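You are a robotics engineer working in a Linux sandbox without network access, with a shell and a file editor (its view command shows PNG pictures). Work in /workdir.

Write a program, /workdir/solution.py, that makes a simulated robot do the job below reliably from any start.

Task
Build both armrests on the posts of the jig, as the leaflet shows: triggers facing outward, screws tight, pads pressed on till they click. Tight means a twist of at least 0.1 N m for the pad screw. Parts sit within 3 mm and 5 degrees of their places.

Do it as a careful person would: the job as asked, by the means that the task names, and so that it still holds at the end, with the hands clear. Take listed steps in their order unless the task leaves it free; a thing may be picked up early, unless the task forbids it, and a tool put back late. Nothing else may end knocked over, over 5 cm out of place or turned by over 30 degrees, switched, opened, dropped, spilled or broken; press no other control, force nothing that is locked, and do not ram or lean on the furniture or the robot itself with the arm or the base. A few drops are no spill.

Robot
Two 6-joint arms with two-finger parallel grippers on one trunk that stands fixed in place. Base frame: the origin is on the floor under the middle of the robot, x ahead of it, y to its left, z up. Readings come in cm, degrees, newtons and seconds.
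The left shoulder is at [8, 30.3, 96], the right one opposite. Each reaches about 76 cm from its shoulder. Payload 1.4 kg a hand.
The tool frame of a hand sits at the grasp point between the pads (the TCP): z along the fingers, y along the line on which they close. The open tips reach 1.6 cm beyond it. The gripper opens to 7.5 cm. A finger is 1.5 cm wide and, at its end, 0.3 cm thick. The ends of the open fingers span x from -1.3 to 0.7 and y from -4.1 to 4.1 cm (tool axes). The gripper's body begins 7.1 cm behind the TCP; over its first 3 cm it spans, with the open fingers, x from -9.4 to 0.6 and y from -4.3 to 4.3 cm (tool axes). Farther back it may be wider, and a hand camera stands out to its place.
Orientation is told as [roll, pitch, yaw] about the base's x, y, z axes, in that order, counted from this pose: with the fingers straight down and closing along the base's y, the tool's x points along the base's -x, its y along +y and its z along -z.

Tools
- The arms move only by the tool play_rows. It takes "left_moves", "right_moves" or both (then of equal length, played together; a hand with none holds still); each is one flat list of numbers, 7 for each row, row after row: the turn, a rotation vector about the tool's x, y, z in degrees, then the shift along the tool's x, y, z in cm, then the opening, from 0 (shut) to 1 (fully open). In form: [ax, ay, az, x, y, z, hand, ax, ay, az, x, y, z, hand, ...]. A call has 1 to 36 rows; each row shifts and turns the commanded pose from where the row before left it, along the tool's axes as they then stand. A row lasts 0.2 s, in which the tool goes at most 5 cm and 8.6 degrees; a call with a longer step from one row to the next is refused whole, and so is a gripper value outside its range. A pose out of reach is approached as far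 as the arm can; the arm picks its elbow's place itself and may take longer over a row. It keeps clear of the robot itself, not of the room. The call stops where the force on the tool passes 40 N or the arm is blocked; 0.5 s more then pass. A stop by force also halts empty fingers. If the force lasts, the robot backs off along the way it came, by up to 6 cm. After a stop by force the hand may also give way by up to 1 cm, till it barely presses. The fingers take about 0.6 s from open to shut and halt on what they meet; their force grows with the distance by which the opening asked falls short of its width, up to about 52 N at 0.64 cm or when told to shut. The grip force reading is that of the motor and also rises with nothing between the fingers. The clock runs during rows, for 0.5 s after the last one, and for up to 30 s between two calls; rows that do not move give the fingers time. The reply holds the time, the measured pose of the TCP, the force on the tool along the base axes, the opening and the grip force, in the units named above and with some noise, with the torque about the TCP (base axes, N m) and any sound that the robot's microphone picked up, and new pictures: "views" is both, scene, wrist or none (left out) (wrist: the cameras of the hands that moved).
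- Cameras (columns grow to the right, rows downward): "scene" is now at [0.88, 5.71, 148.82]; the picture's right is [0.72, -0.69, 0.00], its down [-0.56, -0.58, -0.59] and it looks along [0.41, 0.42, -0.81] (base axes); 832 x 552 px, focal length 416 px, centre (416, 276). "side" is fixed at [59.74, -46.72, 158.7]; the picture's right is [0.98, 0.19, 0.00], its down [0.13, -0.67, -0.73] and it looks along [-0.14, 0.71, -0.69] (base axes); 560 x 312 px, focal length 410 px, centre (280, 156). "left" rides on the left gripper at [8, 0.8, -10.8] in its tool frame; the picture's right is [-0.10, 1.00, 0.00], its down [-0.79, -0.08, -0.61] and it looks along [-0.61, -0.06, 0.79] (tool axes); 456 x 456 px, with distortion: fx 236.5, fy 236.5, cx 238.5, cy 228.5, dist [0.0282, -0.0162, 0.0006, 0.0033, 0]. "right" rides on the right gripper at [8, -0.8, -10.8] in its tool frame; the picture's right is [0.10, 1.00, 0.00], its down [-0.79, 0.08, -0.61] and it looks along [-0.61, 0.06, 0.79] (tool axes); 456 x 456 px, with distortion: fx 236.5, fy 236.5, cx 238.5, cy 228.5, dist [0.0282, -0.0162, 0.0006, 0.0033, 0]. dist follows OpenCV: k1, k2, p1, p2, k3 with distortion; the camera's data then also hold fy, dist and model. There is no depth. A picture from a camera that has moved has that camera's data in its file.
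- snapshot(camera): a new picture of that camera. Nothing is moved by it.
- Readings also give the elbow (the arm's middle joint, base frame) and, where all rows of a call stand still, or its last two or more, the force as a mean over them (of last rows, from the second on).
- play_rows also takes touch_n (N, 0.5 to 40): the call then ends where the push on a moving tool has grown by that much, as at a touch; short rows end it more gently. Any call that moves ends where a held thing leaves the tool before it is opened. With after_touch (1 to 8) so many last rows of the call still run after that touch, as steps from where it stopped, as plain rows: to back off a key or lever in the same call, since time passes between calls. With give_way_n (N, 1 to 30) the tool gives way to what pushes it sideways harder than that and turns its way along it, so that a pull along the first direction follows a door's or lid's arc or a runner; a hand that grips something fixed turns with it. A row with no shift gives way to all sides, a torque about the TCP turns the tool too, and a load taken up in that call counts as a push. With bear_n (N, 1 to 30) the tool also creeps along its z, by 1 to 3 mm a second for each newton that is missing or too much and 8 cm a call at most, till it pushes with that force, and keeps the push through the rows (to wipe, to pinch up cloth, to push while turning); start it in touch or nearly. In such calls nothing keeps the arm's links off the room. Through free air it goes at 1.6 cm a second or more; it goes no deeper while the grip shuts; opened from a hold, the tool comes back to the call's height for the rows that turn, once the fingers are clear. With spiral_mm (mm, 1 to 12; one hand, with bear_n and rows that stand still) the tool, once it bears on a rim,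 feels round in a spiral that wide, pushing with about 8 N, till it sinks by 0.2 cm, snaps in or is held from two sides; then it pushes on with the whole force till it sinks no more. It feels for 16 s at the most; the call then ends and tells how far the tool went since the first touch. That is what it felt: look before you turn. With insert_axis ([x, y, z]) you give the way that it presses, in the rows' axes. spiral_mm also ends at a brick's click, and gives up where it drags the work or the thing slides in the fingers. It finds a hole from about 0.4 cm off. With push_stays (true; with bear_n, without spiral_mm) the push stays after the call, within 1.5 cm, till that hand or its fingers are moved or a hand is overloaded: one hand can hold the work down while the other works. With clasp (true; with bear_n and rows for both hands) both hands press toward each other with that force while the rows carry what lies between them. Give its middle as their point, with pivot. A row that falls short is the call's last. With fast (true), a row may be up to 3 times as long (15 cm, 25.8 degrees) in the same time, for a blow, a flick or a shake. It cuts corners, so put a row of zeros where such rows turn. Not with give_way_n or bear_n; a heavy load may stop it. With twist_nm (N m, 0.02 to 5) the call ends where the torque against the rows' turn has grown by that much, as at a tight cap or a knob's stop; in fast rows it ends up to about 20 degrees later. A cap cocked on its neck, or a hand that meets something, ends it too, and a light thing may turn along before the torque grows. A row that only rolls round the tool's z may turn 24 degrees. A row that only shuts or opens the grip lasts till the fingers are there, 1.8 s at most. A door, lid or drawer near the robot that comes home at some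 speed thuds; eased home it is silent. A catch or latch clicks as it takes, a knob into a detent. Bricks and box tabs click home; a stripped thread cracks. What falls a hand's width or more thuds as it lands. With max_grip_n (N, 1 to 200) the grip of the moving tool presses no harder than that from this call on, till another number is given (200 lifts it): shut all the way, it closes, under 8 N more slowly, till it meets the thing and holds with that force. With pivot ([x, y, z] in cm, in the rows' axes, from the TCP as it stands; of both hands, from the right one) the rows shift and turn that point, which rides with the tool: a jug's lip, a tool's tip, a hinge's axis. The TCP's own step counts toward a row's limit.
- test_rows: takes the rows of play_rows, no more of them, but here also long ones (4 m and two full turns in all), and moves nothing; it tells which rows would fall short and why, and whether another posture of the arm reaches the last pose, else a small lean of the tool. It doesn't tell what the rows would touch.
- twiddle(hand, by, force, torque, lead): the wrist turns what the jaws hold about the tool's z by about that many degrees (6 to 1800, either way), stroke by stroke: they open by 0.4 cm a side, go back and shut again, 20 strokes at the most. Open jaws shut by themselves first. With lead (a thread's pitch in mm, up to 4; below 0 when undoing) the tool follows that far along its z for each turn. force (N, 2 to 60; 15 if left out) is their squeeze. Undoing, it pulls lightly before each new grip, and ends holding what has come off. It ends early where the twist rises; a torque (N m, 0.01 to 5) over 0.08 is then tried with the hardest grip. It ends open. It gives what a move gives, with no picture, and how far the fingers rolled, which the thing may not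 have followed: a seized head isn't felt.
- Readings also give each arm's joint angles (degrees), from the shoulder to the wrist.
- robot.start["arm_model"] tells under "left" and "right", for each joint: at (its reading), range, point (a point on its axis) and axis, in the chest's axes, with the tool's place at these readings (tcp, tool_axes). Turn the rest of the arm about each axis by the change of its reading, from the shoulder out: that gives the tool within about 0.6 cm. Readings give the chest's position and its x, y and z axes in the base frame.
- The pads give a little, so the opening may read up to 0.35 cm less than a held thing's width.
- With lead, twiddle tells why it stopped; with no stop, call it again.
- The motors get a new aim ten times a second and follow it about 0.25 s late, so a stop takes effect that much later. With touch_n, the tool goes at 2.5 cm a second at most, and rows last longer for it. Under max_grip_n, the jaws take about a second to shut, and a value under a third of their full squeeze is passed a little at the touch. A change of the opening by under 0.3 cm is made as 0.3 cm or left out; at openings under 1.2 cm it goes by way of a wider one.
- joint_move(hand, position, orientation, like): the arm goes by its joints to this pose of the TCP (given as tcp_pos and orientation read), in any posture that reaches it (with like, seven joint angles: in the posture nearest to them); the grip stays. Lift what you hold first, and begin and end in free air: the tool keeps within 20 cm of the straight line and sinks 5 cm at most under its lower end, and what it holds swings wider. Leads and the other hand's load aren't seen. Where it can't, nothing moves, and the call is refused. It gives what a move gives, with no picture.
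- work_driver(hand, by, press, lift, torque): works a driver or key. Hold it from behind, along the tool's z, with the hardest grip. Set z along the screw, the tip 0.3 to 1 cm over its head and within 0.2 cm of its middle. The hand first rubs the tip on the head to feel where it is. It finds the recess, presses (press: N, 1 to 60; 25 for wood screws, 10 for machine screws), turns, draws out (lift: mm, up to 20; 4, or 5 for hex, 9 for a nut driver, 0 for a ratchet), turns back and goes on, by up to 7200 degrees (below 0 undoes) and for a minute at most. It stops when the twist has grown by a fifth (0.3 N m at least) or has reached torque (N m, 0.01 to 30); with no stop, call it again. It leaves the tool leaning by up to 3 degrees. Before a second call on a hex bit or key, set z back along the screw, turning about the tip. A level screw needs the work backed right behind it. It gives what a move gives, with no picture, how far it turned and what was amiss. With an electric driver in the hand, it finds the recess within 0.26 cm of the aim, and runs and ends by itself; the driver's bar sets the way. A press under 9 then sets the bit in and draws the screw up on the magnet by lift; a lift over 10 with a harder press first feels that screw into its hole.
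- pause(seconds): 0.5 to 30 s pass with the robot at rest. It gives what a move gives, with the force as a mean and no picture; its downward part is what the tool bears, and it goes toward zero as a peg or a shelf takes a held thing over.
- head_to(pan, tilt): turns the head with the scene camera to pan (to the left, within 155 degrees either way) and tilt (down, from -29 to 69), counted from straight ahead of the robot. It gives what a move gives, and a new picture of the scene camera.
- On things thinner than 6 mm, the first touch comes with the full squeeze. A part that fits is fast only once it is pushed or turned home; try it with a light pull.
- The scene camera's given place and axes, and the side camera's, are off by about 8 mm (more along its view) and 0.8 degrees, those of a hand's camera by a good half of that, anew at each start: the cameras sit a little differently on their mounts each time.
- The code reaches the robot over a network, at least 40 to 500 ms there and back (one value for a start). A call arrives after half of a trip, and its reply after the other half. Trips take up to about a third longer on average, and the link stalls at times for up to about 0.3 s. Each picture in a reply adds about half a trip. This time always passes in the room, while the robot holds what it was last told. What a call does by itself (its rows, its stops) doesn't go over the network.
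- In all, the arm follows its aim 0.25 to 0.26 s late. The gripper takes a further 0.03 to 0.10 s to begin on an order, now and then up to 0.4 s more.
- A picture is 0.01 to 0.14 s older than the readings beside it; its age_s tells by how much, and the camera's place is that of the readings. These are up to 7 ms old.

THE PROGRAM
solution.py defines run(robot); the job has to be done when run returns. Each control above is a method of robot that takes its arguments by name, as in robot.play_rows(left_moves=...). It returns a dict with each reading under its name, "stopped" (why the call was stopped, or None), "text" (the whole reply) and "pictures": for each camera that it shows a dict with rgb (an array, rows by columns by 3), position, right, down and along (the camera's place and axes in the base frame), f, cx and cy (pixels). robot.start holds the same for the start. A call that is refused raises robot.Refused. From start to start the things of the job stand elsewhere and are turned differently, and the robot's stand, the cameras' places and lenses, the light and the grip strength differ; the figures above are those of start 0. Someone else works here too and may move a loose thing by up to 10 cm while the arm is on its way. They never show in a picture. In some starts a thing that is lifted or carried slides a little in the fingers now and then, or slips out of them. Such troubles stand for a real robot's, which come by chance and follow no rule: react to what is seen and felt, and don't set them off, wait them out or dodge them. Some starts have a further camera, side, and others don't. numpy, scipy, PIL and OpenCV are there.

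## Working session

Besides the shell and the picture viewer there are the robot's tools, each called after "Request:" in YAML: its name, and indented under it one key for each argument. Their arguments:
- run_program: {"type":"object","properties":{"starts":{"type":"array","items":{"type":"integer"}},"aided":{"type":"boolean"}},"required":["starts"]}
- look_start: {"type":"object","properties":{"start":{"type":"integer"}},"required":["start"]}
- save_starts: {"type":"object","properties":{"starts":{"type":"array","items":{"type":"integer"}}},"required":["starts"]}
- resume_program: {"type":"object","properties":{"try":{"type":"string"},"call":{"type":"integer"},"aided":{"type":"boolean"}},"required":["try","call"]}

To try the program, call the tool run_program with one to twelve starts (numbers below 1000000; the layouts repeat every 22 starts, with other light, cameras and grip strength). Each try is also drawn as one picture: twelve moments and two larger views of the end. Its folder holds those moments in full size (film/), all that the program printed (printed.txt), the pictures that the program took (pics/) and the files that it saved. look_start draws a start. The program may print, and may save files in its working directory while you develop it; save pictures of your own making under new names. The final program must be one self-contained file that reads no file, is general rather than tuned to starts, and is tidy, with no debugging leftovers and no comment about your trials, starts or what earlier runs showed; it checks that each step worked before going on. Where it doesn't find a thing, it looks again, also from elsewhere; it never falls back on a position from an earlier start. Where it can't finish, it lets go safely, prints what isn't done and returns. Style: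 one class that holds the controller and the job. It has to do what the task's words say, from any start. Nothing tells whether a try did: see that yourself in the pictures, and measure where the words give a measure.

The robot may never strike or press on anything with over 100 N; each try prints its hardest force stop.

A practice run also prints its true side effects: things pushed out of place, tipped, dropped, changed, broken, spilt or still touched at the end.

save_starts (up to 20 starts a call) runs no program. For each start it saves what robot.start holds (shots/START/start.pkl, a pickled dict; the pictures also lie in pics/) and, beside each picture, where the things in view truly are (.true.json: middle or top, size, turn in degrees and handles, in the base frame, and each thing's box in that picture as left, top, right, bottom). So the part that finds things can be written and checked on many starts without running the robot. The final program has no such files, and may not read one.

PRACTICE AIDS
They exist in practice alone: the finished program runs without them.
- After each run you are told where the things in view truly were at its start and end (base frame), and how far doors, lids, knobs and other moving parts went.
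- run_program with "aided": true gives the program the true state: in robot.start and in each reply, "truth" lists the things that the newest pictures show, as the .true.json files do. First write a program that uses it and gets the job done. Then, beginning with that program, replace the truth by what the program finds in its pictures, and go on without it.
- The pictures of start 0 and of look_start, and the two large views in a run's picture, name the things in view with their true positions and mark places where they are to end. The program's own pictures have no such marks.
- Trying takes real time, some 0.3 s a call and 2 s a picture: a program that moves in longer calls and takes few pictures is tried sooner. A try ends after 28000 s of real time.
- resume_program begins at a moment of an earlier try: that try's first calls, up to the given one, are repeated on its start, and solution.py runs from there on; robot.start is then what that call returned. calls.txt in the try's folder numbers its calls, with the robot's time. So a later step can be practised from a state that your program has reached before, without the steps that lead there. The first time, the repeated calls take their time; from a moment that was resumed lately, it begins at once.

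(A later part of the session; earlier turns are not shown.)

```bash
cd /workdir; sed -i "s/L\[i\]\[2\]\['time_s'\]-L\[i-1\]\[2\]\['time_s'\]/L[i][2]['time_s']-L[i-1][2].get('time_s',0)/" t87.py; python3 t87.py
```

```text
038_start14 542 driver row 10 of 10 dt 1173.8 err before 11.8/19.8 after 12.1/19.8 [0.72 5.11 3.40 11 -0.46 0.83] : the arm was blocked; the commanded pos [1.2, -0.1, 2.2]
042_start14 546 driver row 10 of 10 dt 1176.3 err before 9.4/15.6 after 9.4/16.3 [0.20 3.92 1.67 11 0.08 0.04] : the arm was blocked; the commanded pos [2.2, 2.1, -0.7]
043_start14 554 driver row 1 of 1 dt 1191.2 err before 10.6/18.6 after 11.0/19.3 [0.24 4.37 2.32 12 1.97 2.23]  the arm was blocked; the commanded pose [-0.4, -0.2, 1.0]
043_start14 558 driver row 3 of 3 dt 1197.2 err before 13.2/23.2 after 13.2/23.2 [0.24 5.19 3.25 14 2.33 2.81]  the arm was blocked; the commanded pose [0.6, -1.4, 0.9]
045_start14 692 pad row 1 of 1 dt 1444.2 err before 14.3/26.4 after 15.7/28.6 [-0.17 9.13 7.08 12 -3.52 0.03] the arm was blocked; the commanded pose  [-1.0, 0.6, 6.8]
054_start1 638 driver row 2 of 2 dt 1.7 err before 7.6/13.2 after 7.6/13.5 [-0.12 3.06 2.30 8.16 -0.40 0.07]  the arm was blocked; the commanded pose [0.3, 1.5, 0.3]
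054_start16 627 driver row 15 of 15 dt 4.2 err before 27.3/41.2 after 6.5/11.0 [-0.23 -2.67 -0.35 -8.04 0.06 -0.20] : the arm was blocked; the commanded pos [-0.4, 0.0, -1.7]
```

```bash
cd /workdir; cat > t86.py <<'E'
from off2 import *
A={h:Record(side=s,base=shift(6,30*s,96)) for h,s in SIDES.items()}
for d in sorted(glob.glob('runs/05[0-5]*')+glob.glob('runs/04[5-9]*')):
    if not os.path.exists(d+'/log.pkl') or 'driver' not in open(d+'/notes.txt').read(): continue
    L=pickle.load(open(d+'/log.pkl','rb'));rows=[]
    for i in range(2,len(L)):
        if L[i][0]!='play_rows' or not L[i-1][3]: continue
        for h in A:
            s=L[i][3][h]
            if s['held']=='driver' and h+'_moves' in L[i][1]:
                T=forward(A[h],L[i-1][3][h]['aim'])
                for r in np.reshape(L[i][1][h+'_moves'],(-1,7)): T=T@from_step(np.r_[r[3:6],r[:3]])
                e=to_step(inv(T)@forward(A[h],s['read']));dq=inverse(A[h],T)-s['read']
                rows.append((norm(e[:3]),norm(e[3:]),dq[3],i,len(L[i][1][h+'_moves'])//7,bool(L[i][2]['stopped'])))
    for sg in (1,-1): print(d[5:],sg,' '.join('%.1f/%.1f/%.1f@%d(n%d)%s'%(*r[:5],'STOP'*r[5]) for r in sorted([r for r in rows if r[2]*sg>0],reverse=True)[:5]))
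E
python3 t86.py
```

```text
053_start1 1 6.8/11.7/7.2@1043(n2) 6.8/11.3/6.3@1373(n2) 6.8/11.1/5.9@1209(n2) 6.8/11.3/6.5@1176(n2) 6.7/10.8/5.7@1412(n2)
053_start1 -1 5.4/8.7/-5.1@1059(n8) 5.3/8.4/-4.4@1267(n15) 5.2/8.0/-4.2@1060(n8) 5.2/8.1/-4.0@1265(n10) 5.2/8.3/-5.0@1058(n8)
053_start7 1 7.0/12.7/8.1@924(n2) 6.8/12.0/6.7@953(n2) 6.7/12.5/7.9@981(n2) 6.1/12.2/8.1@1014(n2) 2.0/3.4/1.9@923(n2)
053_start7 -1 5.2/8.0/-3.7@898(n8) 4.8/7.0/-3.5@884(n9) 4.8/7.2/-3.6@1035(n8) 4.8/7.2/-3.6@1034(n8) 4.7/6.8/-3.2@885(n9)
054_start1 1 7.9/13.2/7.6@545(n2) 7.6/13.5/8.2@638(n2)STOP 7.2/12.5/7.1@577(n2) 6.7/12.3/7.3@674(n2) 6.7/12.4/8.2@607(n2)
054_start1 -1 5.1/7.6/-3.5@686(n13) 4.8/7.6/-4.1@556(n10) 4.7/7.3/-4.2@524(n8) 4.7/7.4/-4.5@523(n10) 4.7/7.3/-4.0@691(n8)
054_start16 1 
054_start16 -1 6.5/11.0/-8.0@627(n15)STOP 4.9/7.3/-4.1@619(n10) 4.9/7.5/-4.3@620(n9) 4.8/7.5/-4.3@623(n8) 4.7/7.3/-4.2@622(n8)
054_start8 1 7.6/13.2/8.0@691(n2) 7.2/12.8/7.5@715(n2) 7.2/13.0/8.0@742(n2) 6.5/12.4/7.7@772(n2) 2.1/3.5/2.1@690(n2)
054_start8 -1 4.8/6.8/-3.0@667(n8) 4.8/7.2/-3.0@784(n13) 4.8/7.4/-3.6@702(n10) 4.8/7.5/-4.3@790(n8) 4.8/7.3/-3.9@794(n6)
```

```bash
cd /workdir; awk '$1>=75 && $1<=100' runs/054_start9/notes.txt | cut -c1-200 | grep -v settle | head -20; echo; awk '$1>=50 && $1<=66' runs/054_start3/notes.txt | cut -c1-200 | head -20; cat > t88.py <<'E'
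from off2 import *
for run,a,b in (('054_start9',82,93),('054_start3',55,61)):
    L=pickle.load(open('runs/%s/log.pkl'%run,'rb'))
    for i in range(a,b):
        if L[i][0]=='play_rows':
            h='left' if 'left_moves' in L[i][1] else 'right';r=L[i][2]
            print(i,h,len(L[i][1][h+'_moves'])//7,r[h+'_tcp_pos'],r[h+'_opening'],r[h+'_grasp_force'],r['stopped'],[l for l in r['text'].split('\n') if 'heard' in l])
E
python3 t88.py; grep -h "left the tool" runs/*/notes.txt | wc -l;  grep "left the tool" runs/*/notes.txt | cut -c1-80;  grep "not in the fingers" runs/*/notes.txt | cut -c1-100
```

```text
75 gripped [0.02 -0.00 0.01 0.11 0.71 0.11] 3.74 51.00
80   probe 0.50 0.47 0 [0.21 -0.03] 0.97
82   truth col(60.6 -15.0 81.7 y-90 t0)
82 CHECKPOINT 0082 t=337 real=251
83 stock [30 -0.11] [('col', 30, 0, 0.67), ('tri', 39, 3, 0.77)]
83 MOVE column [30 0.48] left 2.44 (1, 'column') False [37 14 139 -6.09 52 -43] [36 54 64 20 115 26]
84 NARROW left [-115 12 71 63 90 -0.20] [37 8.01 136 3.39 52 -43]
87 pre-grasp [0.90] [-0.12 0.08 -0.00] [-0.01 0.01 -0.00 -0.19 -0.09 0.21]
91 gripped [0.10 -0.06 0.02 -0.20 -0.12 -0.21] 3.74 50.60
92 !! stopped stopped in row 5 (left hand): the held thing left the tool; the commanded pose is now the measured one []
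92 TROUBLE the column is not in the fingers as it should be
94 stock [57 -7.93] [('pad', 49, 37, 0.78), ('pad', 49, -42, 0.77), ('col', 30, 2, 0.63), ('pla', 50, 19, 0.69), ('pla', 59, -33, 0.82), ('tri', 39, 3, 0.77), ('tri', 43, -7, 0.71), ('scr', 48, 5, 0.6
94   truth col(60.6 -15.0 81.7 y-90 t0)
94 CHECKPOINT 0094 t=391 real=289
95 stock [30 1.68] [('col', 30, 2, 0.75), ('tri', 38, 4, 0.82)]
95 MOVE column [30 1.80] left 2.77 (1, 'column') False [34 13 140 -4.17 50 -46] [36 54 64 20 115 26]
96 pre-grasp [0.88] [0.17 -0.00 -0.01] [-0.04 -0.01 -0.04 -0.23 -0.14 0.26]
100 gripped [-0.01 -0.03 0.01 -0.25 -0.29 0.00] 3.74 51.00

50 stock [66 32] [('tri', 66, 25, 0.69)]
50   truth 
50 CHECKPOINT inventory t=293 real=197
50 GATHER trigger [66 25] 0.83 inf
51 stock [66 25] [('tri', 66, 25, 0.66)]
51 MOVE trigger [66 25] left 4.72 None True [5.29 65 62 15 77 -16] [-29 42 109 -11 90 -0.68]
52 pre-grasp [0.80] [0.06 0.15 0.02] [0.14 -0.01 0.17 0.08 0.15 -0.07]
54   settle [-0.06 -0.04 -0.71 0.05 0.53 -0.03] [5.09 64 62 15 77 -16]
55   settle [-0.05 0.01 -0.16 0.22 0.79 0.09] [5.09 64 63 13 77 -16]
56   settle [0.03 -0.04 -0.04 0.11 0.51 -0.09] [5.09 64 63 14 77 -16]
57 gripped [-0.01 -0.03 0.05 0.14 0.51 0.00] 5.27 29.50
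58 TROUBLE the trigger is not in the fingers as it should be
60   settle [0.20 0.15 -0.32 0.01 0.21 0.01] [-29 41 110 -11 90 -0.63]
61   settle [0.04 -0.02 -0.25 -0.50 0.49 -0.18] [-29 41 110 -12 90 -0.63]
62   settle [0.14 0.06 -0.12 -0.21 0.07 -0.14] [-29 41 110 -12 90 -0.63]
63   probe 0.52 0.26 0 [-0.38 0.07] 1.20
82 right 13 [28.48, -2.97, 85.16] 4.66 0.1 None []
83 right 23 [24.34, -2.04, 96.25] 7.51 0.0 None []
84 right 32 [-11.11, -67.09, 108.41] 7.51 0.1 None []
85 left 36 [44.16, 44.16, 110.62] 7.45 0.1 None []
86 left 36 [28.46, 3.63, 85.26] 7.45 0.0 None []
87 left 2 [28.46, 3.62, 85.26] 7.45 0.0 None []
88 left 3 [28.48, 3.64, 85.26] 4.66 0.0 None []
89 left 10 [28.29, 3.44, 82.35] 4.66 0.1 None []
90 left 8 [28.51, 3.37, 82.04] 4.66 0.1 None []
91 left 3 [28.51, 3.37, 82.04] 3.74 50.6 None []
92 left 11 [28.82, 3.19, 85.84] 0.0 35.2 stopped in row 5 (left hand): the held thing left the tool; the commanded pose is now the measured one []
55 left 8 [65.43, 24.03, 75.67] 6.41 0.1 None []
56 left 8 [65.3, 24.09, 75.54] 6.41 0.2 None []
57 left 3 [65.26, 24.07, 75.56] 5.27 29.5 None []
58 left 11 [65.19, 23.98, 78.99] 5.27 29.5 None []
59 left 19 [46.85, 54.35, 78.17] 5.27 30.0 None []
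60 left 10 [47.17, 54.15, 75.96] 5.27 29.1 None []
3
runs/053_start7/notes.txt:382 !! stopped stopped in row 15 (left hand): the held
runs/053_start7/notes.txt:382 TROUBLE the left arm was stopped: stopped in row 1
runs/054_start9/notes.txt:92 !! stopped stopped in row 5 (left hand): the held t
runs/054_start2/notes.txt:272 TROUBLE the spring is not in the fingers as it should be
runs/054_start3/notes.txt:58 TROUBLE the trigger is not in the fingers as it should be
runs/054_start3/notes.txt:413 TROUBLE the screw is not in the fingers as it should be
runs/054_start6/notes.txt:536 TROUBLE the screw is not in the fingers as it should be
runs/054_start6/notes.txt:556 TROUBLE the screw is not in the fingers as it should be
runs/054_start9/notes.txt:92 TROUBLE the column is not in the fingers as it should be
```

```bash
cd /workdir; python3 sm.py 053; awk '$1>=365 && $1<=392' runs/053_start7/notes.txt | cut -c1-260 | grep -v settle | head -20;  python3 - <<'E'
import pickle
L=pickle.load(open('runs/053_start7/log.pkl','rb'))
for i in range(378,384):
    if L[i][0]=='play_rows':
        h='left' if 'left_moves' in L[i][1] else 'right';r=L[i][2]
        print(i,h,len(L[i][1][h+'_moves'])//7,r[h+'_tcp_pos'],r[h+'_opening'],r[h+'_grasp_force'],r['stopped'],[l for l in r['text'].split('\n') if 'heard' in l])
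E
```

```text
053_1: inv77 coL1/32 co> 
   !!140 no free way for the left arm
   
   !!162 no free way for the left arm
   
   !!187 no free way for the left arm
   
   !!212 no free way for the left arm
   
   !!231 no free way for the left arm
   coR1/34 trR1/23 tr> trL1/20 spR1/28 spL1/32 plR1/57 plL1/34 scL1/24 thud@876 scL14/348(@880 0.25 0.11 0.54) sc> 
   !!883 no free way for the left arm
   sc>~ sc> sc> scR1/28 scR1/41 
   !!1109 a screw does not come tight
   
   !!1265 a screw does not come tight
   
   !!1422 a screw does not come tight
   
   FAILED@1447 File "/workdir/full.py", line 9, in run / try: D.build();D.note('DONE') / File "/tmp/SRC.py", line 2126, in build / raise Trouble('the screws could not be tightened') / devb.Trouble: the screws could not be tightened @1447 t=3738 real=4081 cpu=419
053_7: inv47 G sc>~ coR1/29 co> coR1/37 trR6/95 tr> trL1/30 spR1/43 spL1/20 pl> tip@380 stop@382(15 (left hand): the held thing left the tool; the comma) 
   !!382 the left arm was stopped: stopped in row 15 (left hand): the held thing left the tool; the
   plR3/79 pl> tip@484 plR1/81 scL1/40 scL1/44 scR1/36 scL8/164 T1 T1 T1 T1 
   !!1054 the pad is no longer where it was
   paR1/30 snap@1102 
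   !!1107 the pad is no longer where it was
   
   !!1116 the pad is no longer where it was
   
   !!1125 the pad is no longer where it was
   
   !!1134 the pad is no longer where it was
   
   !!1143 the pad is no longer where it was
   
   !!1152 the pad is no longer where it was
   
   !!1161 the pad is no longer where it was
   
   !!1171 the pad is no longer where it was
   
   !!1180 the pad is no longer where it was
   
   !!1189 the pad is no longer where it was
   
   !!1199 the pad is no longer where it was
   
   !!1208 the pad is no longer where it was
   
   FAILED@1212 l.py", line 9, in run / try: D.build();D.note('DONE') / File "/tmp/SRC.py", line 2128, in build / self.mount_all('pad') / File "/tmp/SRC.py", line 2087, in mount_all / raise Trouble('a %s could not be mounted' % kind) / devb.Trouble: a pad could not be mounted @1212 t=3216 real=2967 cpu=301
053_12: inv65 G sp> co> coR1/28 
   !!131 no free way for the left arm
   co> coR1/33 
   !!196 no free way for the left arm
   trR2/34 tr> trR1/24 spR2/39 spR1/38 plR1/37 plR1/72(@488 0.94 0.13 0.04) scR1/23 sc>~ sc> sc> scR1/39 scR2/47(@654 0.68 0.32 0.61) 
   !!903 the screw does not go in
   
   FAILED@905  set_aside / self.put_down(arm, stages[self.best_pose(arm, shift(z=0.3) @ stages, 3.2)]) / File "/tmp/SRC.py", line 1510, in best_pose / raise Trouble('the %s cannot be brought to a place' % arm.held.kind) / devb.Trouble: the screw cannot be brought to a place @905 t=2449 real=2185 cpu=268
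367 inspected [18 0.94 10 1.00] [-0.06 0.05 0.11 1.74 0.19 0.16]
367 INSERTED spring 0.96 [0.10 0.11]
367   truth col(55.6 -1.0 81.7 y90 t0) tri(55.5 -16.4 85.1 y-90 t0) spr(55.5 -0.9 85.8 y106 t0) col(55.6 -15.0 81.7 y-90 t0) tri(55.5 0.4 85.1 y90 t0) spr(55.5 -15.0 85.8 y-63 t0)
367 CHECKPOINT spring367 t=1049 real=957
369 stock [57 20] [('pla', 57, 20, 0.79)]
369 clutter 0.23 -1.70
369 MOVE plate [57 20] left 4.91 None False [13 56 73 32 95 15] [55 39 104 28 72 -64]
370 pre-grasp [0.93] [0.02 0.22 0.01] [0.03 -0.01 0.07 0.05 -0.10 -0.01]
376 gripped [-0.09 0.03 -0.02 0.35 0.05 -0.02] 3.93 40.30
380 tipped 0.77 [44 19 81]
382 !! stopped stopped in row 15 (left hand): the held thing left the tool; the commanded pose is now the measured one []
382 TROUBLE the left arm was stopped: stopped in row 15 (left hand): the held thing left the tool; the commanded pose is now the measured one
386   probe 0.37 0.25 0 0.14 1.02
387   probe 0.37 0.38 0.20 0.07 1.02
392 stock [52 -7.58] [('pad', 53, 37, 0.74), ('pad', 57, -45, 0.58), ('pla', 29, -4, 0.81), ('pla', 55, -33, 0.8), ('scr', 30, 11, 0.63), ('scr', 43, 15, 0.33), ('scr', 29, 20, 0.29), ('scr', 33, 25, 0.6), ('spr', 70, 30, 0.34), ('spr', 75, -11, 0.32), ('spr',
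392   truth col(55.6 -1.0 81.7 y90 t0) tri(55.5 -16.4 85.1 y-90 t0) spr(55.5 -0.9 85.8 y106 t0) col(55.6 -15.0 81.7 y-90 t0) tri(55.5 0.4 85.1 y90 t0)
392 CHECKPOINT plate392 t=1135 real=1015
378 left 16 [43.26, 23.47, 78.9] 3.93 39.2 None []
379 left 27 [42.61, 18.12, 81.83] 3.93 39.8 None []
380 left 12 [42.5, 18.28, 81.66] 3.93 39.6 None []
381 left 9 [42.51, 18.25, 82.88] 3.93 39.2 None []
382 left 16 [27.64, -3.43, 79.82] 1.94 0.0 stopped in row 15 (left hand): the held thing left the tool; the commanded pose is now the measured one []
383 left 12 [27.28, -11.53, 78.96] 0.0 21.9 None []
```

```bash
cd /workdir; python3 - <<'E'
from ed import *
sub('c_motion.py',"""                reply['stopped'] = reply['stopped'] or 'out of reach'
                return reply
""","""                reply['stopped'] = reply['stopped'] or 'out of reach'
                if 'left the tool' in reply['stopped'] and arm.held:
                    self.lose(arm)
                return reply
""")
sub('c_motion.py',"""    def lead(self, arm""","""    def lose(self, arm):
        thing, arm.held = arm.held, None
        if thing is self.driver:
            thing.pose = self.holder.pose @ DRIVER_STOWED
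        else:
            self.forget(thing)
        raise Trouble('the %s is not in the fingers' % thing.kind)

    def lead(self, arm""")
sub('c_motion.py',"""        reply = self.play(arm, [aim + (-1) ** k * sizes[k] * shaken for k, aim in enumerate(aims)], **options)
        arm.last_move = Record(way=way * (not reply['stopped']), goal=last, friction=friction)
        self.learn(arm, learn, widen)
        return reply
""","""        reply = self.play(arm, [aim + (-1) ** k * sizes[k] * shaken for k, aim in enumerate(aims)], **options)
        if reply['stopped'] and arm.held is self.driver is not None and abs(last - self.joints(arm)).max() < 8:
            # The sag under the driver's weight can pass for a blocked arm.
            reply = self.play(arm, [slack_aim])
        if reply['stopped']:
            raise Trouble('the %s arm was stopped: %s' % (arm.name, reply['stopped']))
        arm.last_move = Record(way=way, goal=last, friction=friction)
        self.learn(arm, learn, widen)
""")
sub('c_motion.py',"""        reply = self.drive(arm, way[:-1] + [ease, goal], learn=1, shake=False, widen=0, **options)
        if reply['stopped']:
            raise Trouble('the %s arm was stopped: %s' % (arm.name, reply['stopped']))
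        return reply
""","""        self.drive(arm, way[:-1] + [ease, goal], learn=1, shake=False, widen=0, **options)
""")
sub('c_motion.py',"        return self.drive(arm, path, **options)","        self.drive(arm, path, **options)")
sub('f_job.py',"""        if grasp.twists and kind == 'screw':
            arm.grip_width = max(arm.width, 0.7)
""","""        if grasp.twists:
            arm.grip_width = max(arm.width, 0.7 if kind == 'screw' else grasp.width - 0.25)
""")
sub('f_job.py',"""    def check_grip(self, arm):
""","""    def check_grip(self, arm):
        if arm.width < 0.25:
            self.lose(arm)
""")
sub('f_job.py',"""        held = loosened(arm.held.kind, arm.grip, GRIP_DOUBT, shift(0.1, 0, 1.1), hand)
""","""        grip, doubt, pivot = arm.grip, GRIP_DOUBT, shift(*FINGERTIPS)
        if arm.held.kind in SHINY:
            # Coils and threads look alike along their axis, so there the grip is reckoned from how it was at the pick.
            grip = grip @ shift(z=(apply(inv(grip), FINGERTIPS) - apply(inv(arm.first_grip), FINGERTIPS))[2])
            doubt, pivot = AXIAL_GRIP_DOUBT, pivot @ rot(Y, np.degrees(np.arctan2(grip[0, 2], grip[2, 2])))
        held = loosened(arm.held.kind, grip, doubt, pivot, hand)
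""")
sub('a_geo.py',"SEAT_DOUBT =","AXIAL_GRIP_DOUBT = [0.15, 0.06, 0.07, 2.5, 3, 2.5]\nSEAT_DOUBT =")
sub('a_geo.py',"beads([-4.5, 0, 7.4], [-7.4, 0, 7.4], 2, 3.7)])]","beads([-4.5, 0, 7.4], [-7.4, 0, 7.4], 2, 3.7), [-3, 0, 3, 3.7]])]")
E
./hv.sh 054_start6 286 380; echo; ./hv.sh 054_start13 295 362;echo; ./hv.sh 054_start11 268 340
```

```text
291 gripped [-.02 .03 .06 .31 -.56 .04] 3.96 32.80; 
303 [.20 -.02 .96] [-.03 .06 .15]; 306 [-.03 -.04 .98] [-.01 .75 -.00]; 308 probed [.04 .16 .32]; 
312 [-.02 -.07 .27] [.11 1.46 .07]; 318 [-.04 .06 .06] [.12 -.32 -.04]; 323 [.06 -.05 .30] [-.39 -1.30 .15]; 326 [.01 -.06 .27] [-.31 .26 .09]; 330 laid [.10 .10]; 
339 [-.15 -.00 .30] [.21 .13 -.17]; 342 [-.02 .02 .34] [.03 .13 -.15]; 345 [-.01 -.03 .34] [-1.02 -.35 .08]; 349 laid [.10 .04]; 
356 [.06 -.05 .30] [-.59 -1.08 .10]; 362 [-.07 -.00 .30] [.54 .67 .04]; 367 laid [.10 .01]; 
371 [-.07 -.06 .41] [-.46 -.21 .00]; 376 laid [.11 .01]; 
376 down [-.06 -.09 -.02]; 

297 gripped [-.07 -.03 -.07 -.17 -.47 .21] 3.96 36.60; 
306 [-.05 -.04 1.12] [-.04 -.44 -.12]; 307 probed [-.04 .04 .29]; 
310 [.05 -.02 .31] [.51 -.80 .22]; 313 [-.02 -.08 .35] [.51 -1.12 .01]; 320 laid [.19 .08]; 
327 [-.04 -.08 .42] [.41 -.56 -.05]; 332 laid [.18 .07]; 
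338 [-.07 -.03 .31] [.46 -1.13 -.19]; 343 laid [.17 .10]; 
348 [-.16 .00 .33] [.33 -.57 -.43]; 353 [-.04 -.12 .35] [.16 -1.03 .13]; 358 laid [.24 .08]; 
358 down [-.06 -.22 .06]; 

275 gripped [.03 -.03 -.01 .01 -.02 .06] 3.93 39.60; 
285 [.05 .12 1.03] [-.31 .04 .10]; 290 [-.01 .08 .75] [4.56 -.18 .01]; 296 [-.00 .08 1.24] [.50 .26 .40]; 299 probed [-.06 .12 .44]; 
304 [-.08 -.06 .49] [.02 1.63 -.17]; 310 [-.01 .07 .27] [.01 -.67 -.00]; 317 laid [.08 .03]; 
321 [.02 .12 .30] [-.13 -.97 -.30]; 324 [-.01 .04 .25] [.11 -1.20 .06]; 329 [.05 .02 .25] [-.32 -.22 .20]; 334 [-.05 .01 .28] [-.18 -.60 -.07]; 338 laid [.05 .04]; 
338 down [-.05 .00 .04]; 
```

```bash
cd /workdir; python3 - <<'E'
from ed import *
between('f_job.py',"    def lay_plate(","    def seat_pad(","")
sub('f_job.py',"""            self.lay_plate(arm, seat)
        elif thing.kind != 'pad' and self.miss(arm, seat)[2] > release + 0.1:
            self.probe(arm, self.tip(arm), self.miss(arm, seat)[2] - release, 0)
""","""            self.hover(arm, seat, 0.35, highest=0.13, lowest=-0.13, looks=6)
""")
sub('f_job.py',"""    def hover(self, arm, seat, height, aside=(0, 0), highest=0.7, lowest=0.12):""","""    def hover(self, arm, seat, height, aside=(0, 0), highest=0.7, lowest=0.12, looks=4):""")
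sub('f_job.py',"""        part = seat.part
        for _ in range(4):
""","""        part = seat.part
        for _ in range(looks):
""")
sub('f_job.py',"""    def enter(self, arm, seat):
        \"\"\"Feel the held part into the mouth of its seat.\"\"\"""","""    def enter(self, arm, seat, release=None):
        \"\"\"Feel the held part into the mouth of its seat, and on to the height at which it is to be let go, if one is given.\"\"\"""")
sub('f_job.py',"""            if self.miss(arm, seat)[2] < part.mouth - 0.16:
                return
""","""            if self.miss(arm, seat)[2] < part.mouth - 0.16:
                if release and self.miss(arm, seat)[2] > release + 0.1:
                    self.probe(arm, self.tip(arm), self.miss(arm, seat)[2] - release, 0)
                if not release or self.miss(arm, seat)[2] < release + 0.25:
                    return
""")
sub('f_job.py',"""        else:
            self.enter(arm, seat)
""","""        else:
            self.enter(arm, seat, release)
""")
sub('g_main.py',"strength > 0.06","strength > 0.14")
E
cat lay.py | head -40; ls shots | tr '\n' ' '; ls shots/3; grep -l "choose_move" t*.py; cat notes.txt | head -5
```

```text
from dv import *
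import json
JIGS={s:(56,-3,0) for s in range(22)};JIGS.update({0:(48.6,37.3,45),18:(48.6,37.3,45),3:(56,27,0),4:(61,2,0),6:(56,7,0),7:(56,-8,0),9:(61,-8,0),12:(61,-13,0),13:(56,7,0),14:(55.6,2,0),16:(56,7,0),20:(56,-8,0),21:(56,17,0)})
def truth(s):
    T={}
    for f in glob.glob(f'/workdir/shots/{s}/pics/*.true.json'):
        d=json.load(open(f));L=d if isinstance(d,list) else [v for v in d.values() if isinstance(v,list)][0]
        for t in L: T[t['name'],tuple(t['centre'])]=t
    return list(T.values())
def scene(s):
    class R: start=pickle.load(open(f'/workdir/shots/{s}/start.pkl','rb'))
    D=Dev(R);T=truth(s)
    D.jig=body('jig',flat(*JIGS[s]));h=D.jig.pose@shift(14.25,-15.8)
    D.holder=body('holder',h);D.driver=body('driver',h@DRIVER_STOWED)
    D.things=[D.jig,zone(D.jig.pose,*SURROUNDINGS),D.holder,D.driver]
    for a in D.arms.values(): a.read=PARKED.copy()
    D.truth=T
    return D
def assembled(D,kinds=('column','trigger','spring','plate')):
    D.posts=[Record(side=s,parts={}) for s in (1,-1)]
    for k in kinds:
        for p in D.posts:
            s=D.seats(k,p)[0];t=body(k,s.host.pose@s.offset);p.parts[k]=t;D.things.append(t)
0 1 10 11 12 13 14 15 16 17 18 19 2 20 21 3 4 5 6 7 8 9 pics
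start.pkl
t41.py
t63.py
```

```bash
cd /workdir; cat t63.py; cat t41.py | head -50; python3 - <<'E'
from lay import *
for s in (0,10): print([(KIND[t['name']],t['centre'],t.get('yaw'),t.get('tilt')) for t in truth(s) if t['name'] in KIND])
print([ (s,sum(t['name'] in KIND for t in truth(s))) for s in range(22)])
E
```

```text
from t58 import *
import time
for s in (12,):
    D=scene(s);P=parts(D);D.things+=P;D.cells=None
    D.posts = [Record(side=side, parts={}, plan={}, tight=set()) for side in (1, -1)]
    for post, kind in itertools.product(D.posts, ('column', 'plate')):
        seat = D.seats(kind, post)[0];post.plan[kind] = body(kind, seat.host.pose @ seat.offset)
    if s==12: t=body('screw',flat(50,-30,0)@RESTS['screw'][1][0]);t.loose=True;P=[t];D.things.append(t)
    for t in P:
        t0=time.time()
        try: m=D.choose_move(t,D.open_seats(t.kind));r=(m.arm.name,round(m.cost,1),m.seat is not None,bool(m.grasp.twists),m.grasp.opening)
        except Trouble as e: r=e
        if not isinstance(r,tuple) or not r[2]: print(s,t.kind,t.pose[:2,3].round(),r,round(time.time()-t0,1))
from dv import *
class R: start={}
D=Dev(R,'runs/030_start14/state_plate1.pkl')
print([(t.kind,fmt(t.pose[:3,3]),t.loose,round(getattr(t,'score',0),2)) for t in D.things])
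post=D.posts[0]
for hole in (-3.6,3.6):
    post.hole=hole;S=D.seats('screw',post);print(apply(S[0].host.pose@S[0].offset,[0,0,0]))
    for t in D.loose('screw'):
        t0=time.time()
        try:
            m=D.choose_move(t,S);print(fmt(t.pose[:3,3]),m.arm.name,fmt(m.cost),m.seat is not None,fmt(inverse(m.arm,t.pose@m.grasp)),fmt(inverse(m.arm,m.target@m.grasp)),'tilts',fmt(np.degrees(np.arccos(-(t.pose@m.grasp)[2,2]))),fmt(np.degrees(np.arccos(-(m.target@m.grasp)[2,2]))),fmt(time.time()-t0))
        except Trouble as e: print(e)
[('column', [53.2, 47.9, 78.2], 48.0, 0), ('trigger', [26.8, 25.3, 74.8], 42.0, 0), ('spring', [38.7, 48.8, 74.9], 171.0, 0), ('plate', [36.1, 60.2, 74.5], -79.0, 0), ('column', [47.5, 9.8, 78.2], -137.0, 0), ('trigger', [32.9, 18.8, 74.8], -41.0, 0), ('spring', [41.4, 15.6, 74.9], 41.0, 0), ('plate', [64.1, 21.6, 74.5], 52.0, 0), ('screw', [26.5, 30.7, 74.4], -60.0, 78), ('screw', [55.6, 20.0, 74.4], -3.0, 78), ('pad', [14.4, 65.3, 75.4], 147.0, 0), ('screw', [47.1, 15.9, 74.4], -155.0, 78), ('screw', [60.9, 37.3, 74.4], -163.0, 78), ('pad', [79.4, 14.6, 75.4], 148.0, 0), ('driver', [69.8, 36.2, 89.9], -45.0, 0)]
[('column', [43.3, 15.0, 78.2], -94.0, 0), ('trigger', [24.2, 10.8, 74.8], 37.0, 0), ('spring', [35.0, -10.2, 74.9], 34.0, 0), ('plate', [62.8, 21.9, 74.5], 91.0, 0), ('column', [66.1, -0.9, 78.2], 141.0, 0), ('trigger', [35.3, -31.5, 74.8], -153.0, 0), ('spring', [52.1, -28.6, 74.9], -121.0, 0), ('plate', [52.8, -19.8, 74.5], -96.0, 0), ('screw', [68.7, 8.6, 74.4], 41.0, 78), ('screw', [53.8, 17.3, 74.4], 104.0, 78), ('pad', [57.2, 38.6, 75.4], 39.0, 0), ('screw', [44.2, 24.4, 74.4], 46.0, 78), ('screw', [48.5, -13.7, 74.4], -100.0, 78), ('pad', [48.2, -39.3, 75.4], -83.0, 0)]
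[(0, 15), (1, 15), (2, 14), (3, 14), (4, 14), (5, 14), (6, 14), (7, 13), (8, 14), (9, 11), (10, 14), (11, 15), (12, 12), (13, 13), (14, 13), (15, 14), (16, 14), (17, 13), (18, 13), (19, 15), (20, 14), (21, 14)]
```

```bash
cd /workdir; sed -n 1,14p t58.py; cat > sim.py <<'E'
# offline run of the planner alone, with ideal handling
from lay import *
import time
def parts(D):
    out=[]
    for t in D.truth:
        k=KIND.get(t['name'])
        if k in RESTS:
            if k=='screw' and t['centre'][2]>74.5 and t['tilt']>40: continue
            b=body(k,flat(*t['centre'][:2],t['yaw'] or 0)@RESTS[k][int(k=='screw' and t['tilt']>120)][0]);b.loose=b.sure=True;b.score=1;out.append(b)
    return out
class Sim(Dev):
    def note(s,*a,**k):
        if a[0]=='MOVE': s.story.append('%s%s%s%.1f'%(a[1][:2],a[3][0].upper(),'=' if a[5] else '~' if a[6] else '>',a[4]))
        if a[0]=='GATHER': s.story.append('G')
    def look_at(s,t): return None,t
    def rider(s,*a): return 0
    def survey(s): pass
    def locate(s,*a,**k): return True
    def pick(s,arm,t,g): s.now=t;s.picked.append((t.kind,arm.name,t.pose.copy(),g))
    def put_down(s,arm,pose): s.now.pose=pose
    def insert(s,arm,seat,rel):
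        t=s.now;t.pose=t.usual=seat.host.pose@shift(z=seat.part.stand)@seat.offset;t.loose=False;seat.post.parts[seat.name]=t
def setup(s,jitter=0,seed=0):
    D=scene(s);D.__class__=Sim;D.things+=parts(D);D.story=[];D.picked=[]
    D.posts=[Record(side=side,parts={},plan={},tight=set()) for side in (1,-1)]
    for post,kind in itertools.product(D.posts,('column','plate')):
        seat=D.seats(kind,post)[0];post.plan[kind]=body(kind,seat.host.pose@seat.offset)
    return D
def play(D):
    for kind in STEPS:
        n=0
        while D.open_seats(kind):
            if not D.loose(kind):
                seat=D.open_seats(kind)[0];t=body(kind,seat.host.pose@seat.offset);seat.post.parts[seat.name]=t;D.things.append(t);D.story.append('('+kind[:2]+')');continue
            try: D.mount(kind)
            except Trouble as e:
                t=max(D.loose(kind),key=lambda t:t.tries);D.story.append('!!%s %s'%(e,fmt(t.pose[:2,3])));n+=1
                if t.tries>2 or n>3: D.forget(t)
if __name__=='__main__':
    for s in map(int,sys.argv[1:]):
        t0=time.time();D=setup(s);play(D);print(s,*D.story,'[%.0fs]'%(time.time()-t0),flush=True)
E
(python3 sim.py 0 1 2 3 4 5 6 7 8 9 10 > /tmp/s1.txt 2>&1 &  python3 sim.py 11 12 13 14 15 16 17 18 19 20 21 > /tmp/s2.txt 2>&1; wait); cat /tmp/s1.txt /tmp/s2.txt
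```

```text
from lay import *
import sys
ORDER=['column','trigger','spring','plate','screw','pad']
def parts(D):
    out=[]
    for t in D.truth:
        k=KIND.get(t['name'])
        if k in ORDER:
            c=t['centre'];p=flat(c[0],c[1],t['yaw'])
            if k=='screw':
                if c[2]>74.45: continue
                p=p@rot(Z,YS)@RESTS[k][0][0]
            b=body(k,p);b.loose=True;out.append(b)
    return out
0 G scL>5.1 coL~5.3 coL=0.3 coL=0.2 trL=2.3 trL=2.6 spL=1.7 spL=1.4 plL=1.8 plL~6.3 plL=1.8 scL=3.1 scL>6.2 scL>6.5 scL=3.1 scL=3.3 scR>6.4 scL=3.2 paL=0.5 !!no grasp brings the pad to its place [79 15] !!no grasp brings the pad to its place [79 15] !!no grasp brings the pad to its place [79 15] (pa) [43s]
1 coL>5.3 coR=3.9 coR=0.6 trL=5.3 trR=2.8 spR=1.9 spL=2.5 plL=2.4 plR=1.9 scR>7.6 scR=3.2 scL=3.3 scL=4.4 scL=3.5 paL=1.4 paR=0.9 [23s]
2 coL=1.1 coR=0.5 trR=2.7 trR>6.2 trL=2.9 spL=2.9 spR=1.9 plL=2.3 plR=2.1 scL>7.0 scL>6.2 scR=3.9 scR>6.2 scR=3.1 scR=3.6 scL=3.1 paL=1.5 paR=0.9 [40s]
3 G trL~4.7 coL=0.4 coL=1.4 trL=2.3 trL=2.1 spL=1.4 spL=1.5 plL=1.8 plL=1.7 scL>6.1 scL>6.4 scL=3.4 scL~7.1 scL=3.0 scL=3.1 scL=3.1 paL=2.0 paL=0.7 [30s]
4 coL=1.3 coR~6.8 coR=1.3 trL=3.2 trL>6.8 trR=3.5 spL=2.3 spR=2.8 plL=2.7 plR=2.8 scR=3.8 scL>6.2 scR=4.6 scR=6.2 (sc) paL=1.6 paR=1.8 [24s]
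5 G scR~5.8 coL>4.3 coR=1.8 coR=0.5 trR=2.9 trL=3.0 spL=3.1 spR=1.8 plL=2.3 plR=1.9 scL>6.2 scR>6.3 scR>6.4 scL=3.0 scL=3.1 scL=4.5 scL=3.5 paL=1.5 paR=1.0 [44s]
6 G scL~6.2 coL=0.6 coR>4.6 coL=1.5 trL=2.4 trL=6.2 spL=2.0 spL=2.5 plL=1.7 plR=2.6 scL=3.8 scR=3.6 scL>6.2 scR=3.2 scL=3.0 paL=0.8 paR=1.6 [31s]
7 coR=2.0 coR>4.5 coL=1.4 trR=2.5 trR>6.6 trL=3.5 spL=2.3 spR=2.2 plL=2.7 plR=1.7 scL>6.2 scL>6.2 scR=3.1 scR=3.1 (sc) (sc) paL=3.2 paR=0.6 [31s]
8 coL>4.1 coR=0.7 coR>4.1 coL=1.0 trR=2.7 trR>6.2 trL=3.0 spR=2.0 spL=2.2 plL=2.3 plR=1.9 scL>6.1 scL>6.2 scL=4.4 scR=3.5 scR=3.1 scR=3.3 paL=1.5 paR=0.9 [33s]
9 coR~7.2 coR=1.0 coL=3.5 trR=3.1 trL=4.5 spL=2.9 (sp) plL=3.5 plR=2.1 scL>6.4 scL>6.3 scR=3.2 scR=3.1 (sc) (sc) paL=2.7 paR=1.2 [20s]
10 G scR~5.6 coR=1.9 coR~6.8 coL=1.0 trR=3.5 trR>6.2 trL=3.0 spR=1.8 spR=2.8 plL=2.3 plR=1.9 scL~8.7 scL=3.5 scL=3.5 scR=3.1 scR=3.1 paL=1.5 paR=0.9 [30s]
11 G spR>3.9 G scL>4.9 coL>3.7 coR=2.5 coR=0.5 trL=2.9 trR>6.2 trR=2.9 spL=2.2 spR=1.8 plL=2.4 plR=1.9 scL=4.0 scL=4.0 scR=3.1 (sc) paL=1.4 paR=0.9 [27s]
12 coL>3.8 coR=0.7 coL>4.6 coR=1.3 trR=2.9 trR>6.9 trR=3.6 spR=3.2 (sp) plR=3.2 plR=2.7 scL>6.2 scL=5.3 scR=3.1 (sc) (sc) paL>4.2 paR=1.1 paR=1.8 [26s]
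13 coL=0.6 coR>4.6 coL=1.4 trL=3.9 trL=2.6 spL=1.8 spL=2.3 plL=1.7 plR=2.6 scR=3.6 scR~7.6 scL=3.1 (sc) (sc) paL=0.8 paR=1.6 [21s]
14 G scL~5.7 coL=1.9 coR=3.7 trR=3.2 trL=4.1 spL=1.8 spR=1.9 plL=1.9 plR=2.1 scL=3.2 scL=4.8 scR=3.2 (sc) paL=1.0 paR=1.1 [19s]
15 G scL~5.9 coL>3.9 coR=1.7 coR=0.5 trR=2.7 trL=3.2 spL=2.2 spR=2.0 plL=2.3 plR=1.9 scR>6.5 scR>6.3 scL=3.1 scL=3.1 scL=4.5 (sc) paL=1.5 paR=0.9 [30s]
16 coL=1.4 coL~8.5 coL=0.6 trR=3.5 trR>5.6 trL=2.4 spL=1.8 spR=2.3 plL=1.7 plR=2.6 scR=3.5 scR~7.1 scR=3.4 scL>6.4 scL=3.1 scL=3.2 paL=0.6 paR=1.6 [30s]
17 coL=0.9 coR~6.1 coR=0.4 trR=2.7 trR>6.2 trL=3.0 spR=1.8 (sp) plL=2.4 plR=1.9 scL=4.3 scR=3.2 scL>6.3 scR=3.1 (sc) paL=2.4 paR=0.9 [19s]
18 coL=0.3 coL>4.9 coL=0.5 trL=2.3 trL>6.0 trL=2.4 spL=1.4 spL=1.4 plL=1.7 plL~7.3 plL=1.8 scL~7.1 scL>6.5 scL=3.0 scL=3.2 (sc) (sc) paL=0.5 paR>4.8 paL=0.6 [24s]
19 coL>3.9 coL~6.3 coR=0.5 coR>4.1 coL=0.9 trL=3.1 trR=2.9 spL=2.5 spR=1.8 plL=2.3 plR=1.9 scL=3.4 scR~6.9 scR>6.2 scL>6.2 scR=3.2 scL=3.1 scR=3.1 paL~8.6 paR=0.9 paL=1.5 [51s]
20 coL=1.3 coR=0.5 trL>5.7 trR=3.5 trR=2.5 spR=1.8 spL=2.3 plR=1.8 plR=2.6 scR>6.4 scR>6.4 scR=3.8 scR>6.5 scR=3.2 scR=3.4 scR=3.2 paL=3.3 paR=0.6 [41s]
21 G scL~6.3 coL=0.7 coR>4.5 coL=0.2 trL=2.7 trR>5.5 trL=2.2 spL=1.4 spL=1.8 plL=1.6 plL=1.9 scL=3.0 scL~7.8 scR=4.6 scL=3.0 scL=3.1 paL=0.5 paR>4.2 paL=0.9 [33s]
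```

```bash
cd /workdir; awk '($1>=416 && $1<=446) || ($1>=498 && $1<=521)' runs/054_start10/notes.txt | grep -E "stock|MOVE|clutter|TROUBLE|tipped" | cut -c1-250; echo; awk '($1>=434 && $1<=455) || ($1>=645 && $1<=705)' runs/054_start11/notes.txt | grep -E "stock|MOVE|clutter|TROUBLE|tipped" | cut -c1-250; echo; tail -22 runs/054_start4/notes.txt | grep -v "^ *\(File\|\^\)" | cut -c1-220 | head -9
```

```text
418 stock [53 -21] [('pla', 53, -20, 0.74)]
418 clutter 0.08 6.40
418 MOVE plate [53 -20] right 4.92 None False [13 57 72 36 95 18] [29 25 132 8.21 89 -0.80]
428 tipped 1.79 [27 -34 81]
440 stock [51 -3.74] [('pad', 64, 36, 0.5), ('pad', 48, -40, 0.29), ('pla', 32, -16, 0.77), ('scr', 28, -8, 0.56), ('scr', 55, 17, 0.55), ('scr', 44, 24, 0.3), ('scr', 69, 8, 0.47), ('spr', 74, -6, 0.42), ('spr', 43, -55, 0.3), ('spr', 68, -55, 0.28)
442 stock [69 8.11] [('pla', 66, 5, 0.39), ('scr', 69, 7, 0.45)]
443 stock [45 24] [('scr', 44, 24, 0.6)]
444 stock [66 5.10] [('pla', 73, -4, 0.29), ('scr', 69, 8, 0.59)]
444 TROUBLE no grasp brings the plate to its place
506 stock [54 17] [('scr', 54, 16, 0.55)]
506 MOVE screw [54 16] left 6.24 None False [14 53 80 23 85 -8.97] [63 53 80 23 91 3.47]
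521 stock [69 7.94] [('scr', 69, 7, 0.62)]
521 TROUBLE no grasp brings the screw to its place

438 stock [47 0.74] [('scr', 47, 0, 0.67)]
438 MOVE screw [47 0.40] right 8.42 None True [30 46 99 3.58 75 -20] [55 54 82 9.05 88 -0.64]
647 TROUBLE the screw does not go in
656 stock [51 -1.68] [('pad', 47, -41, 0.46), ('pad', 47, 40, 0.69), ('scr', 36, 19, 0.46), ('scr', 28, 26, 0.37), ('spr', 71, 2, 0.35), ('spr', 66, 40, 0.34), ('spr', 70, 10, 0.31), ('spr', 71, -1, 0.32), ('spr', 68, -52, 0.28)]
657 stock [36 19] [('scr', 35, 18, 0.6)]
657 MOVE screw [35 18] left 3.84 (-1, -3.6) False [40 52 91 52 108 -51] [49 54 65 14 118 24]
702 stock [27 26] [('scr', 28, 26, 0.61)]
702 TROUBLE no grasp brings the screw to its place
704 stock [51 -1.68] [('pad', 47, 40, 0.69), ('pad', 47, -41, 0.46), ('scr', 28, 26, 0.61), ('spr', 71, 2, 0.35), ('spr', 66, 40, 0.34), ('spr', 71, -1, 0.32), ('spr', 70, 10, 0.31), ('spr', 68, -52, 0.28)]
705 stock [27 26] [('scr', 27, 26, 0.64)]
705 TROUBLE no grasp brings the screw to its place

46 stock [52 46] []
47 stock [30 48] []
47 FAILED le "/tmp/SRC.py", line 2148, in build
    self.take_inventory()
    ~~~~~~~~~~~~~~~~~~~^^
    self.locate(kind, 2)
    ~~~~~~~~~~~^^^^^^^^^
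    self.examine(self.cells[(hopes * free).argmax()], 20)
    ~~~~~~~~~~~~^^^^^^^^^^^^^^^^^^^^^^^^^^^^^^^^^^^^^^^^^
```

```bash
cd /workdir; ls runs/054_start11/state_0* | tail -5; cat > t89.py <<'E'
from off2 import *
D,L=loadrun('054_start11','0701') if glob.glob('runs/054_start11/state_0701*') else loadrun('054_start11','0704')
t=[t for t in D.loose('screw')][0];print(t.pose.round(2))
S=D.open_seats('screw');print(len(S),S[0].post.side,S[0].name,[(k,fmt(v.pose[:3,3]),round(yaw_of(v.pose),1)) for k,v in S[0].post.parts.items()])
g=GRASPS['screw'];print(D.pick_costs(t,g).min(1),D.pick_costs(t,list(twisted_grasps(t))).min(1))
print([D.put_costs(a,t,[s.host.pose@s.offset for s in S],g,2.9,True).min() for a in D.arms.values()])
E
python3 t89.py; awk '($1>=338 && $1<=342) || ($1>=378 && $1<=384) ||($1>=405 && $1<=410)' runs/054_start11/notes.txt | grep -E "INSERTED|truth" | cut -c1-420; cat runs/05[34]*/notes.txt | grep -B2 -E "^[0-9]+ MOVE (column|trigger|plate|pad)" | grep -E "stock" | python3 -c "
import sys,re,collections
S=collections.defaultdict(list)
for l in sys.stdin:
    m=re.match(r'\d+ stock \[(\S+) (\S+)\] (.*)',l);c=float(m[1]),float(m[2]);T=eval(m[3])
    if T:
        t=min(T,key=lambda t:abs(t[1]-c[0])+abs(t[2]-c[1]));S[t[0]].append(t[3])
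for k,v in S.items(): print(k,len(v),sorted(v)[:10])
"
```

```text
runs/054_start11/state_0436.pkl
runs/054_start11/state_0463.pkl
runs/054_start11/state_0656.pkl
runs/054_start11/state_0700.pkl
runs/054_start11/state_0704.pkl
[[ 0.2  -0.21  0.96 27.51]
 [ 0.04  0.98  0.21 26.3 ]
 [-0.98 -0.    0.21 74.48]
 [ 0.    0.    0.    1.  ]]
36 1 3.6 [('column', '[56 5.35 77]', np.float64(90.4)), ('trigger', '[56 6.65 84]', np.float64(89.4)), ('spring', '[56 5.33 85]', np.float64(-0.7)), ('plate', '[56 5.33 86]', np.float64(90.0)), (-3.6, '[59 5.37 87]', np.float64(-10.0))]
[0.04  inf] [0.04 0.47]
[np.float64(inf), np.float64(inf)]
342 INSERTED plate 0.94 [0.10 -0.01]
342   truth col(55.6 -10.1 81.7 y-90 t0) tri(55.6 -11.4 85.1 y-90 t0) spr(55.5 4.0 85.8 y-118 t0) col(55.6 4.0 81.7 y90 t0) tri(55.5 5.3 85.1 y90 t0) spr(55.6 -10.1 85.8 y90 t0) pla(55.5 -10.0 86.4 y-90 t0)
384 INSERTED plate 0.92 [0.04 0.02]
384   truth col(55.6 -10.1 81.7 y-90 t0) tri(55.6 -11.4 85.1 y-90 t0) spr(55.6 4.0 85.8 y-118 t0) pla(55.6 4.0 86.4 y-90 t0) col(55.6 4.0 81.7 y90 t0) tri(55.6 5.3 85.1 y90 t0) spr(55.6 -10.1 85.8 y90 t0) pla(55.5 -10.0 86.4 y-90 t0)
409 INSERTED screw 0.63 [0.33 0.76]
409   truth col(55.6 -10.1 81.7 y-90 t0) tri(55.6 -11.4 85.1 y-90 t0) spr(55.6 4.0 85.8 y-118 t0) pla(55.6 4.0 86.4 y-90 t0) col(55.6 4.0 81.7 y90 t0) tri(55.6 5.3 85.1 y90 t0) spr(55.5 -10.0 85.8 y90 t0) pla(55.4 -10.0 86.4 y-89 t0) scr(59.2 -10.0 86.3 y162 t0)
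col 47 [0.37, 0.41, 0.46, 0.46, 0.5, 0.53, 0.55, 0.58, 0.58, 0.58]
spr 2 [0.47, 0.67]
tri 43 [0.66, 0.69, 0.7, 0.71, 0.72, 0.72, 0.73, 0.73, 0.73, 0.73]
pla 35 [0.43, 0.57, 0.66, 0.67, 0.69, 0.71, 0.72, 0.73, 0.73, 0.74]
scr 2 [0.7, 0.73]
pad 18 [0.67, 0.73, 0.74, 0.75, 0.76, 0.78, 0.8, 0.8, 0.81, 0.81]
```

```bash
cd /workdir; cat >> t89.py <<'E'
print([(x.kind,fmt(x.pose[:3,3]),x.loose) for x in D.things])
for a in D.arms.values():
    tools=shift(z=0.78)@(np.array([s.host.pose@s.offset for s in S])[:,None]@[x.pose for x in g]);q=inverse(a,tools);ok=joint_room(q)>0
    gap=D.clearance(a,q[ok],1.85,[t],table=False,load=False,partner=False);print(a.name,ok.sum(),gap.max())
    k=gap.argmax()
    for o in D.things:
        G=D.clearance(a,q[ok][k],1.85,[x for x in D.things if x is not o],table=False,load=False,partner=False)
        if G<0.5: print('   ',o.kind,fmt(o.pose[:3,3]),G)
E
python3 t89.py | tail -12; ./hv.sh 054_start11 463 520 | cut -c1-250; awk '($1>=440 && $1<=470)' runs/054_start11/notes.txt | grep -E "MOVE|NARROW" | cut -c1-250
```

```text
 [-0.98 -0.    0.21 74.48]
 [ 0.    0.    0.    1.  ]]
36 1 3.6 [('column', '[56 5.35 77]', np.float64(90.4)), ('trigger', '[56 6.65 84]', np.float64(89.4)), ('spring', '[56 5.33 85]', np.float64(-0.7)), ('plate', '[56 5.33 86]', np.float64(90.0)), (-3.6, '[59 5.37 87]', np.float64(-10.0))]
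[0.04  inf] [0.04 0.47]
[np.float64(inf), np.float64(inf)]
[('jig', '[56 -1.67 74]', False), ('block', '[56 -1.67 74]', False), ('driver', '[70 -17 75]', False), ('holder', '[70 -17 74]', False), ('pad', '[47 -41 74]', True), ('pad', '[47 40 74]', True), ('column', '[56 -8.66 77]', False), ('column', '[56 5.35 77]', False), ('plate', '[56 5.33 86]', False), ('plate', '[56 -8.60 86]', False), ('trigger', '[56 -10 84]', False), ('trigger', '[56 6.65 84]', False), ('screw', '[59 -8.68 87]', False), ('screw', '[59 5.37 87]', False), ('screw', '[52 -8.67 87]', False), ('spring', '[56 5.33 85]', False), ('spring', '[56 -8.65 85]', False), ('screw', '[28 26 74]', True), ('spring', '[71 -1.08 74]', True), ('spring', '[66 40 74]', True), ('spring', '[68 -52 74]', True), ('spring', '[71 2.32 74]', True), ('spring', '[70 9.82 74]', True)]
left 359 0.07490624659058084
    column [56 5.35 77] 0.45523135287162386
    plate [56 5.33 86] 0.07490624659058084
right 331 0.07490624659056663
    column [56 5.35 77] 0.45523135287159544
    plate [56 5.33 86] 0.07490624659056663
471 gripped [-.01 -.06 -.09 .12 -.05 .12] .96 26.60; 
481 [-.02 -.21 2.00] [-1.16 -.81 .41]; 485 [-.07 -.19 1.93] [.11 -.75 -2.00]; 488 [-.07 -.20 1.86] [-.06 -1.14 -1.33]; 491 [.01 .06 1.77] [.78 -.25 -1.49]; 493 probed [-.08 -.10 1.39]; 
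498 [-.08 -.17 1.97] [.49 -1.39 -1.71]; 502 [-.06 .09 1.73] [-1.11 .51 -.04]; 505 [-.03 -.24 1.82] [-.35 .94 -1.39]; 510 [-.11 -.15 1.90] [.34 -.80 -.96]; 512 probed [-.13 -.20 1.48]; 
440 NARROW right [-115 12 73 61 89 0.02] [30 41 97 9.46 75 -20]
466 MOVE screw [28 19] left 3.43 (1, 3.6) False [-1.64 38 134 17 54 76] [34 39 85 16 103 16]
```

```bash
cd /workdir; cat >> t89.py <<'E'
p=S[0].post.parts['plate'];c=S[0].post.parts['column'];print('plate in column',fmt(to_step(inv(c.pose)@p.pose)),fmt(to_step(inv(c.usual)@p.usual)),fmt(to_step(inv(c.usual)@c.pose)))
p.pose=c.pose@shift(z=8.4)
for a in D.arms.values():
    tools=shift(z=0.78)@(np.array([s.host.pose@s.offset for s in S])[:,None]@[x.pose for x in g]);q=inverse(a,tools);ok=joint_room(q)>0
    gap=D.clearance(a,q[ok],1.85,[t],table=False,load=False,partner=False);print(a.name,ok.sum(),np.percentile(gap,[50,70,80,90,95,100]))
    best=tools[ok][gap.argmax()];B=apply(inv(c.pose)@best,hand_beads(1.85)[:,:3]);print(B[B[:,2].argsort()[:4]])
E
python3 t89.py | tail -11
```

```text
plate in column [-0.04 -0.10 8.46 1.86 0.10 -0.37] [0.01 -0.08 8.42 0.54 0.05 0.34] [0.02 0.01 -0.05 0.05 0.11 0.23]
left 359 [0.01 0.12 0.18 0.23 0.24 0.26]
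[[ 0.91  3.06  8.86]
 [ 1.06  2.8   8.86]
 [-0.17  4.92  8.86]
 [-0.02  4.66  8.86]]
right 331 [-0.05  0.09  0.17  0.23  0.24  0.26]
[[ 0.92  4.12  8.86]
 [ 1.22  4.12  8.86]
 [-1.23  4.12  8.86]
 [-0.93  4.12  8.86]]
```

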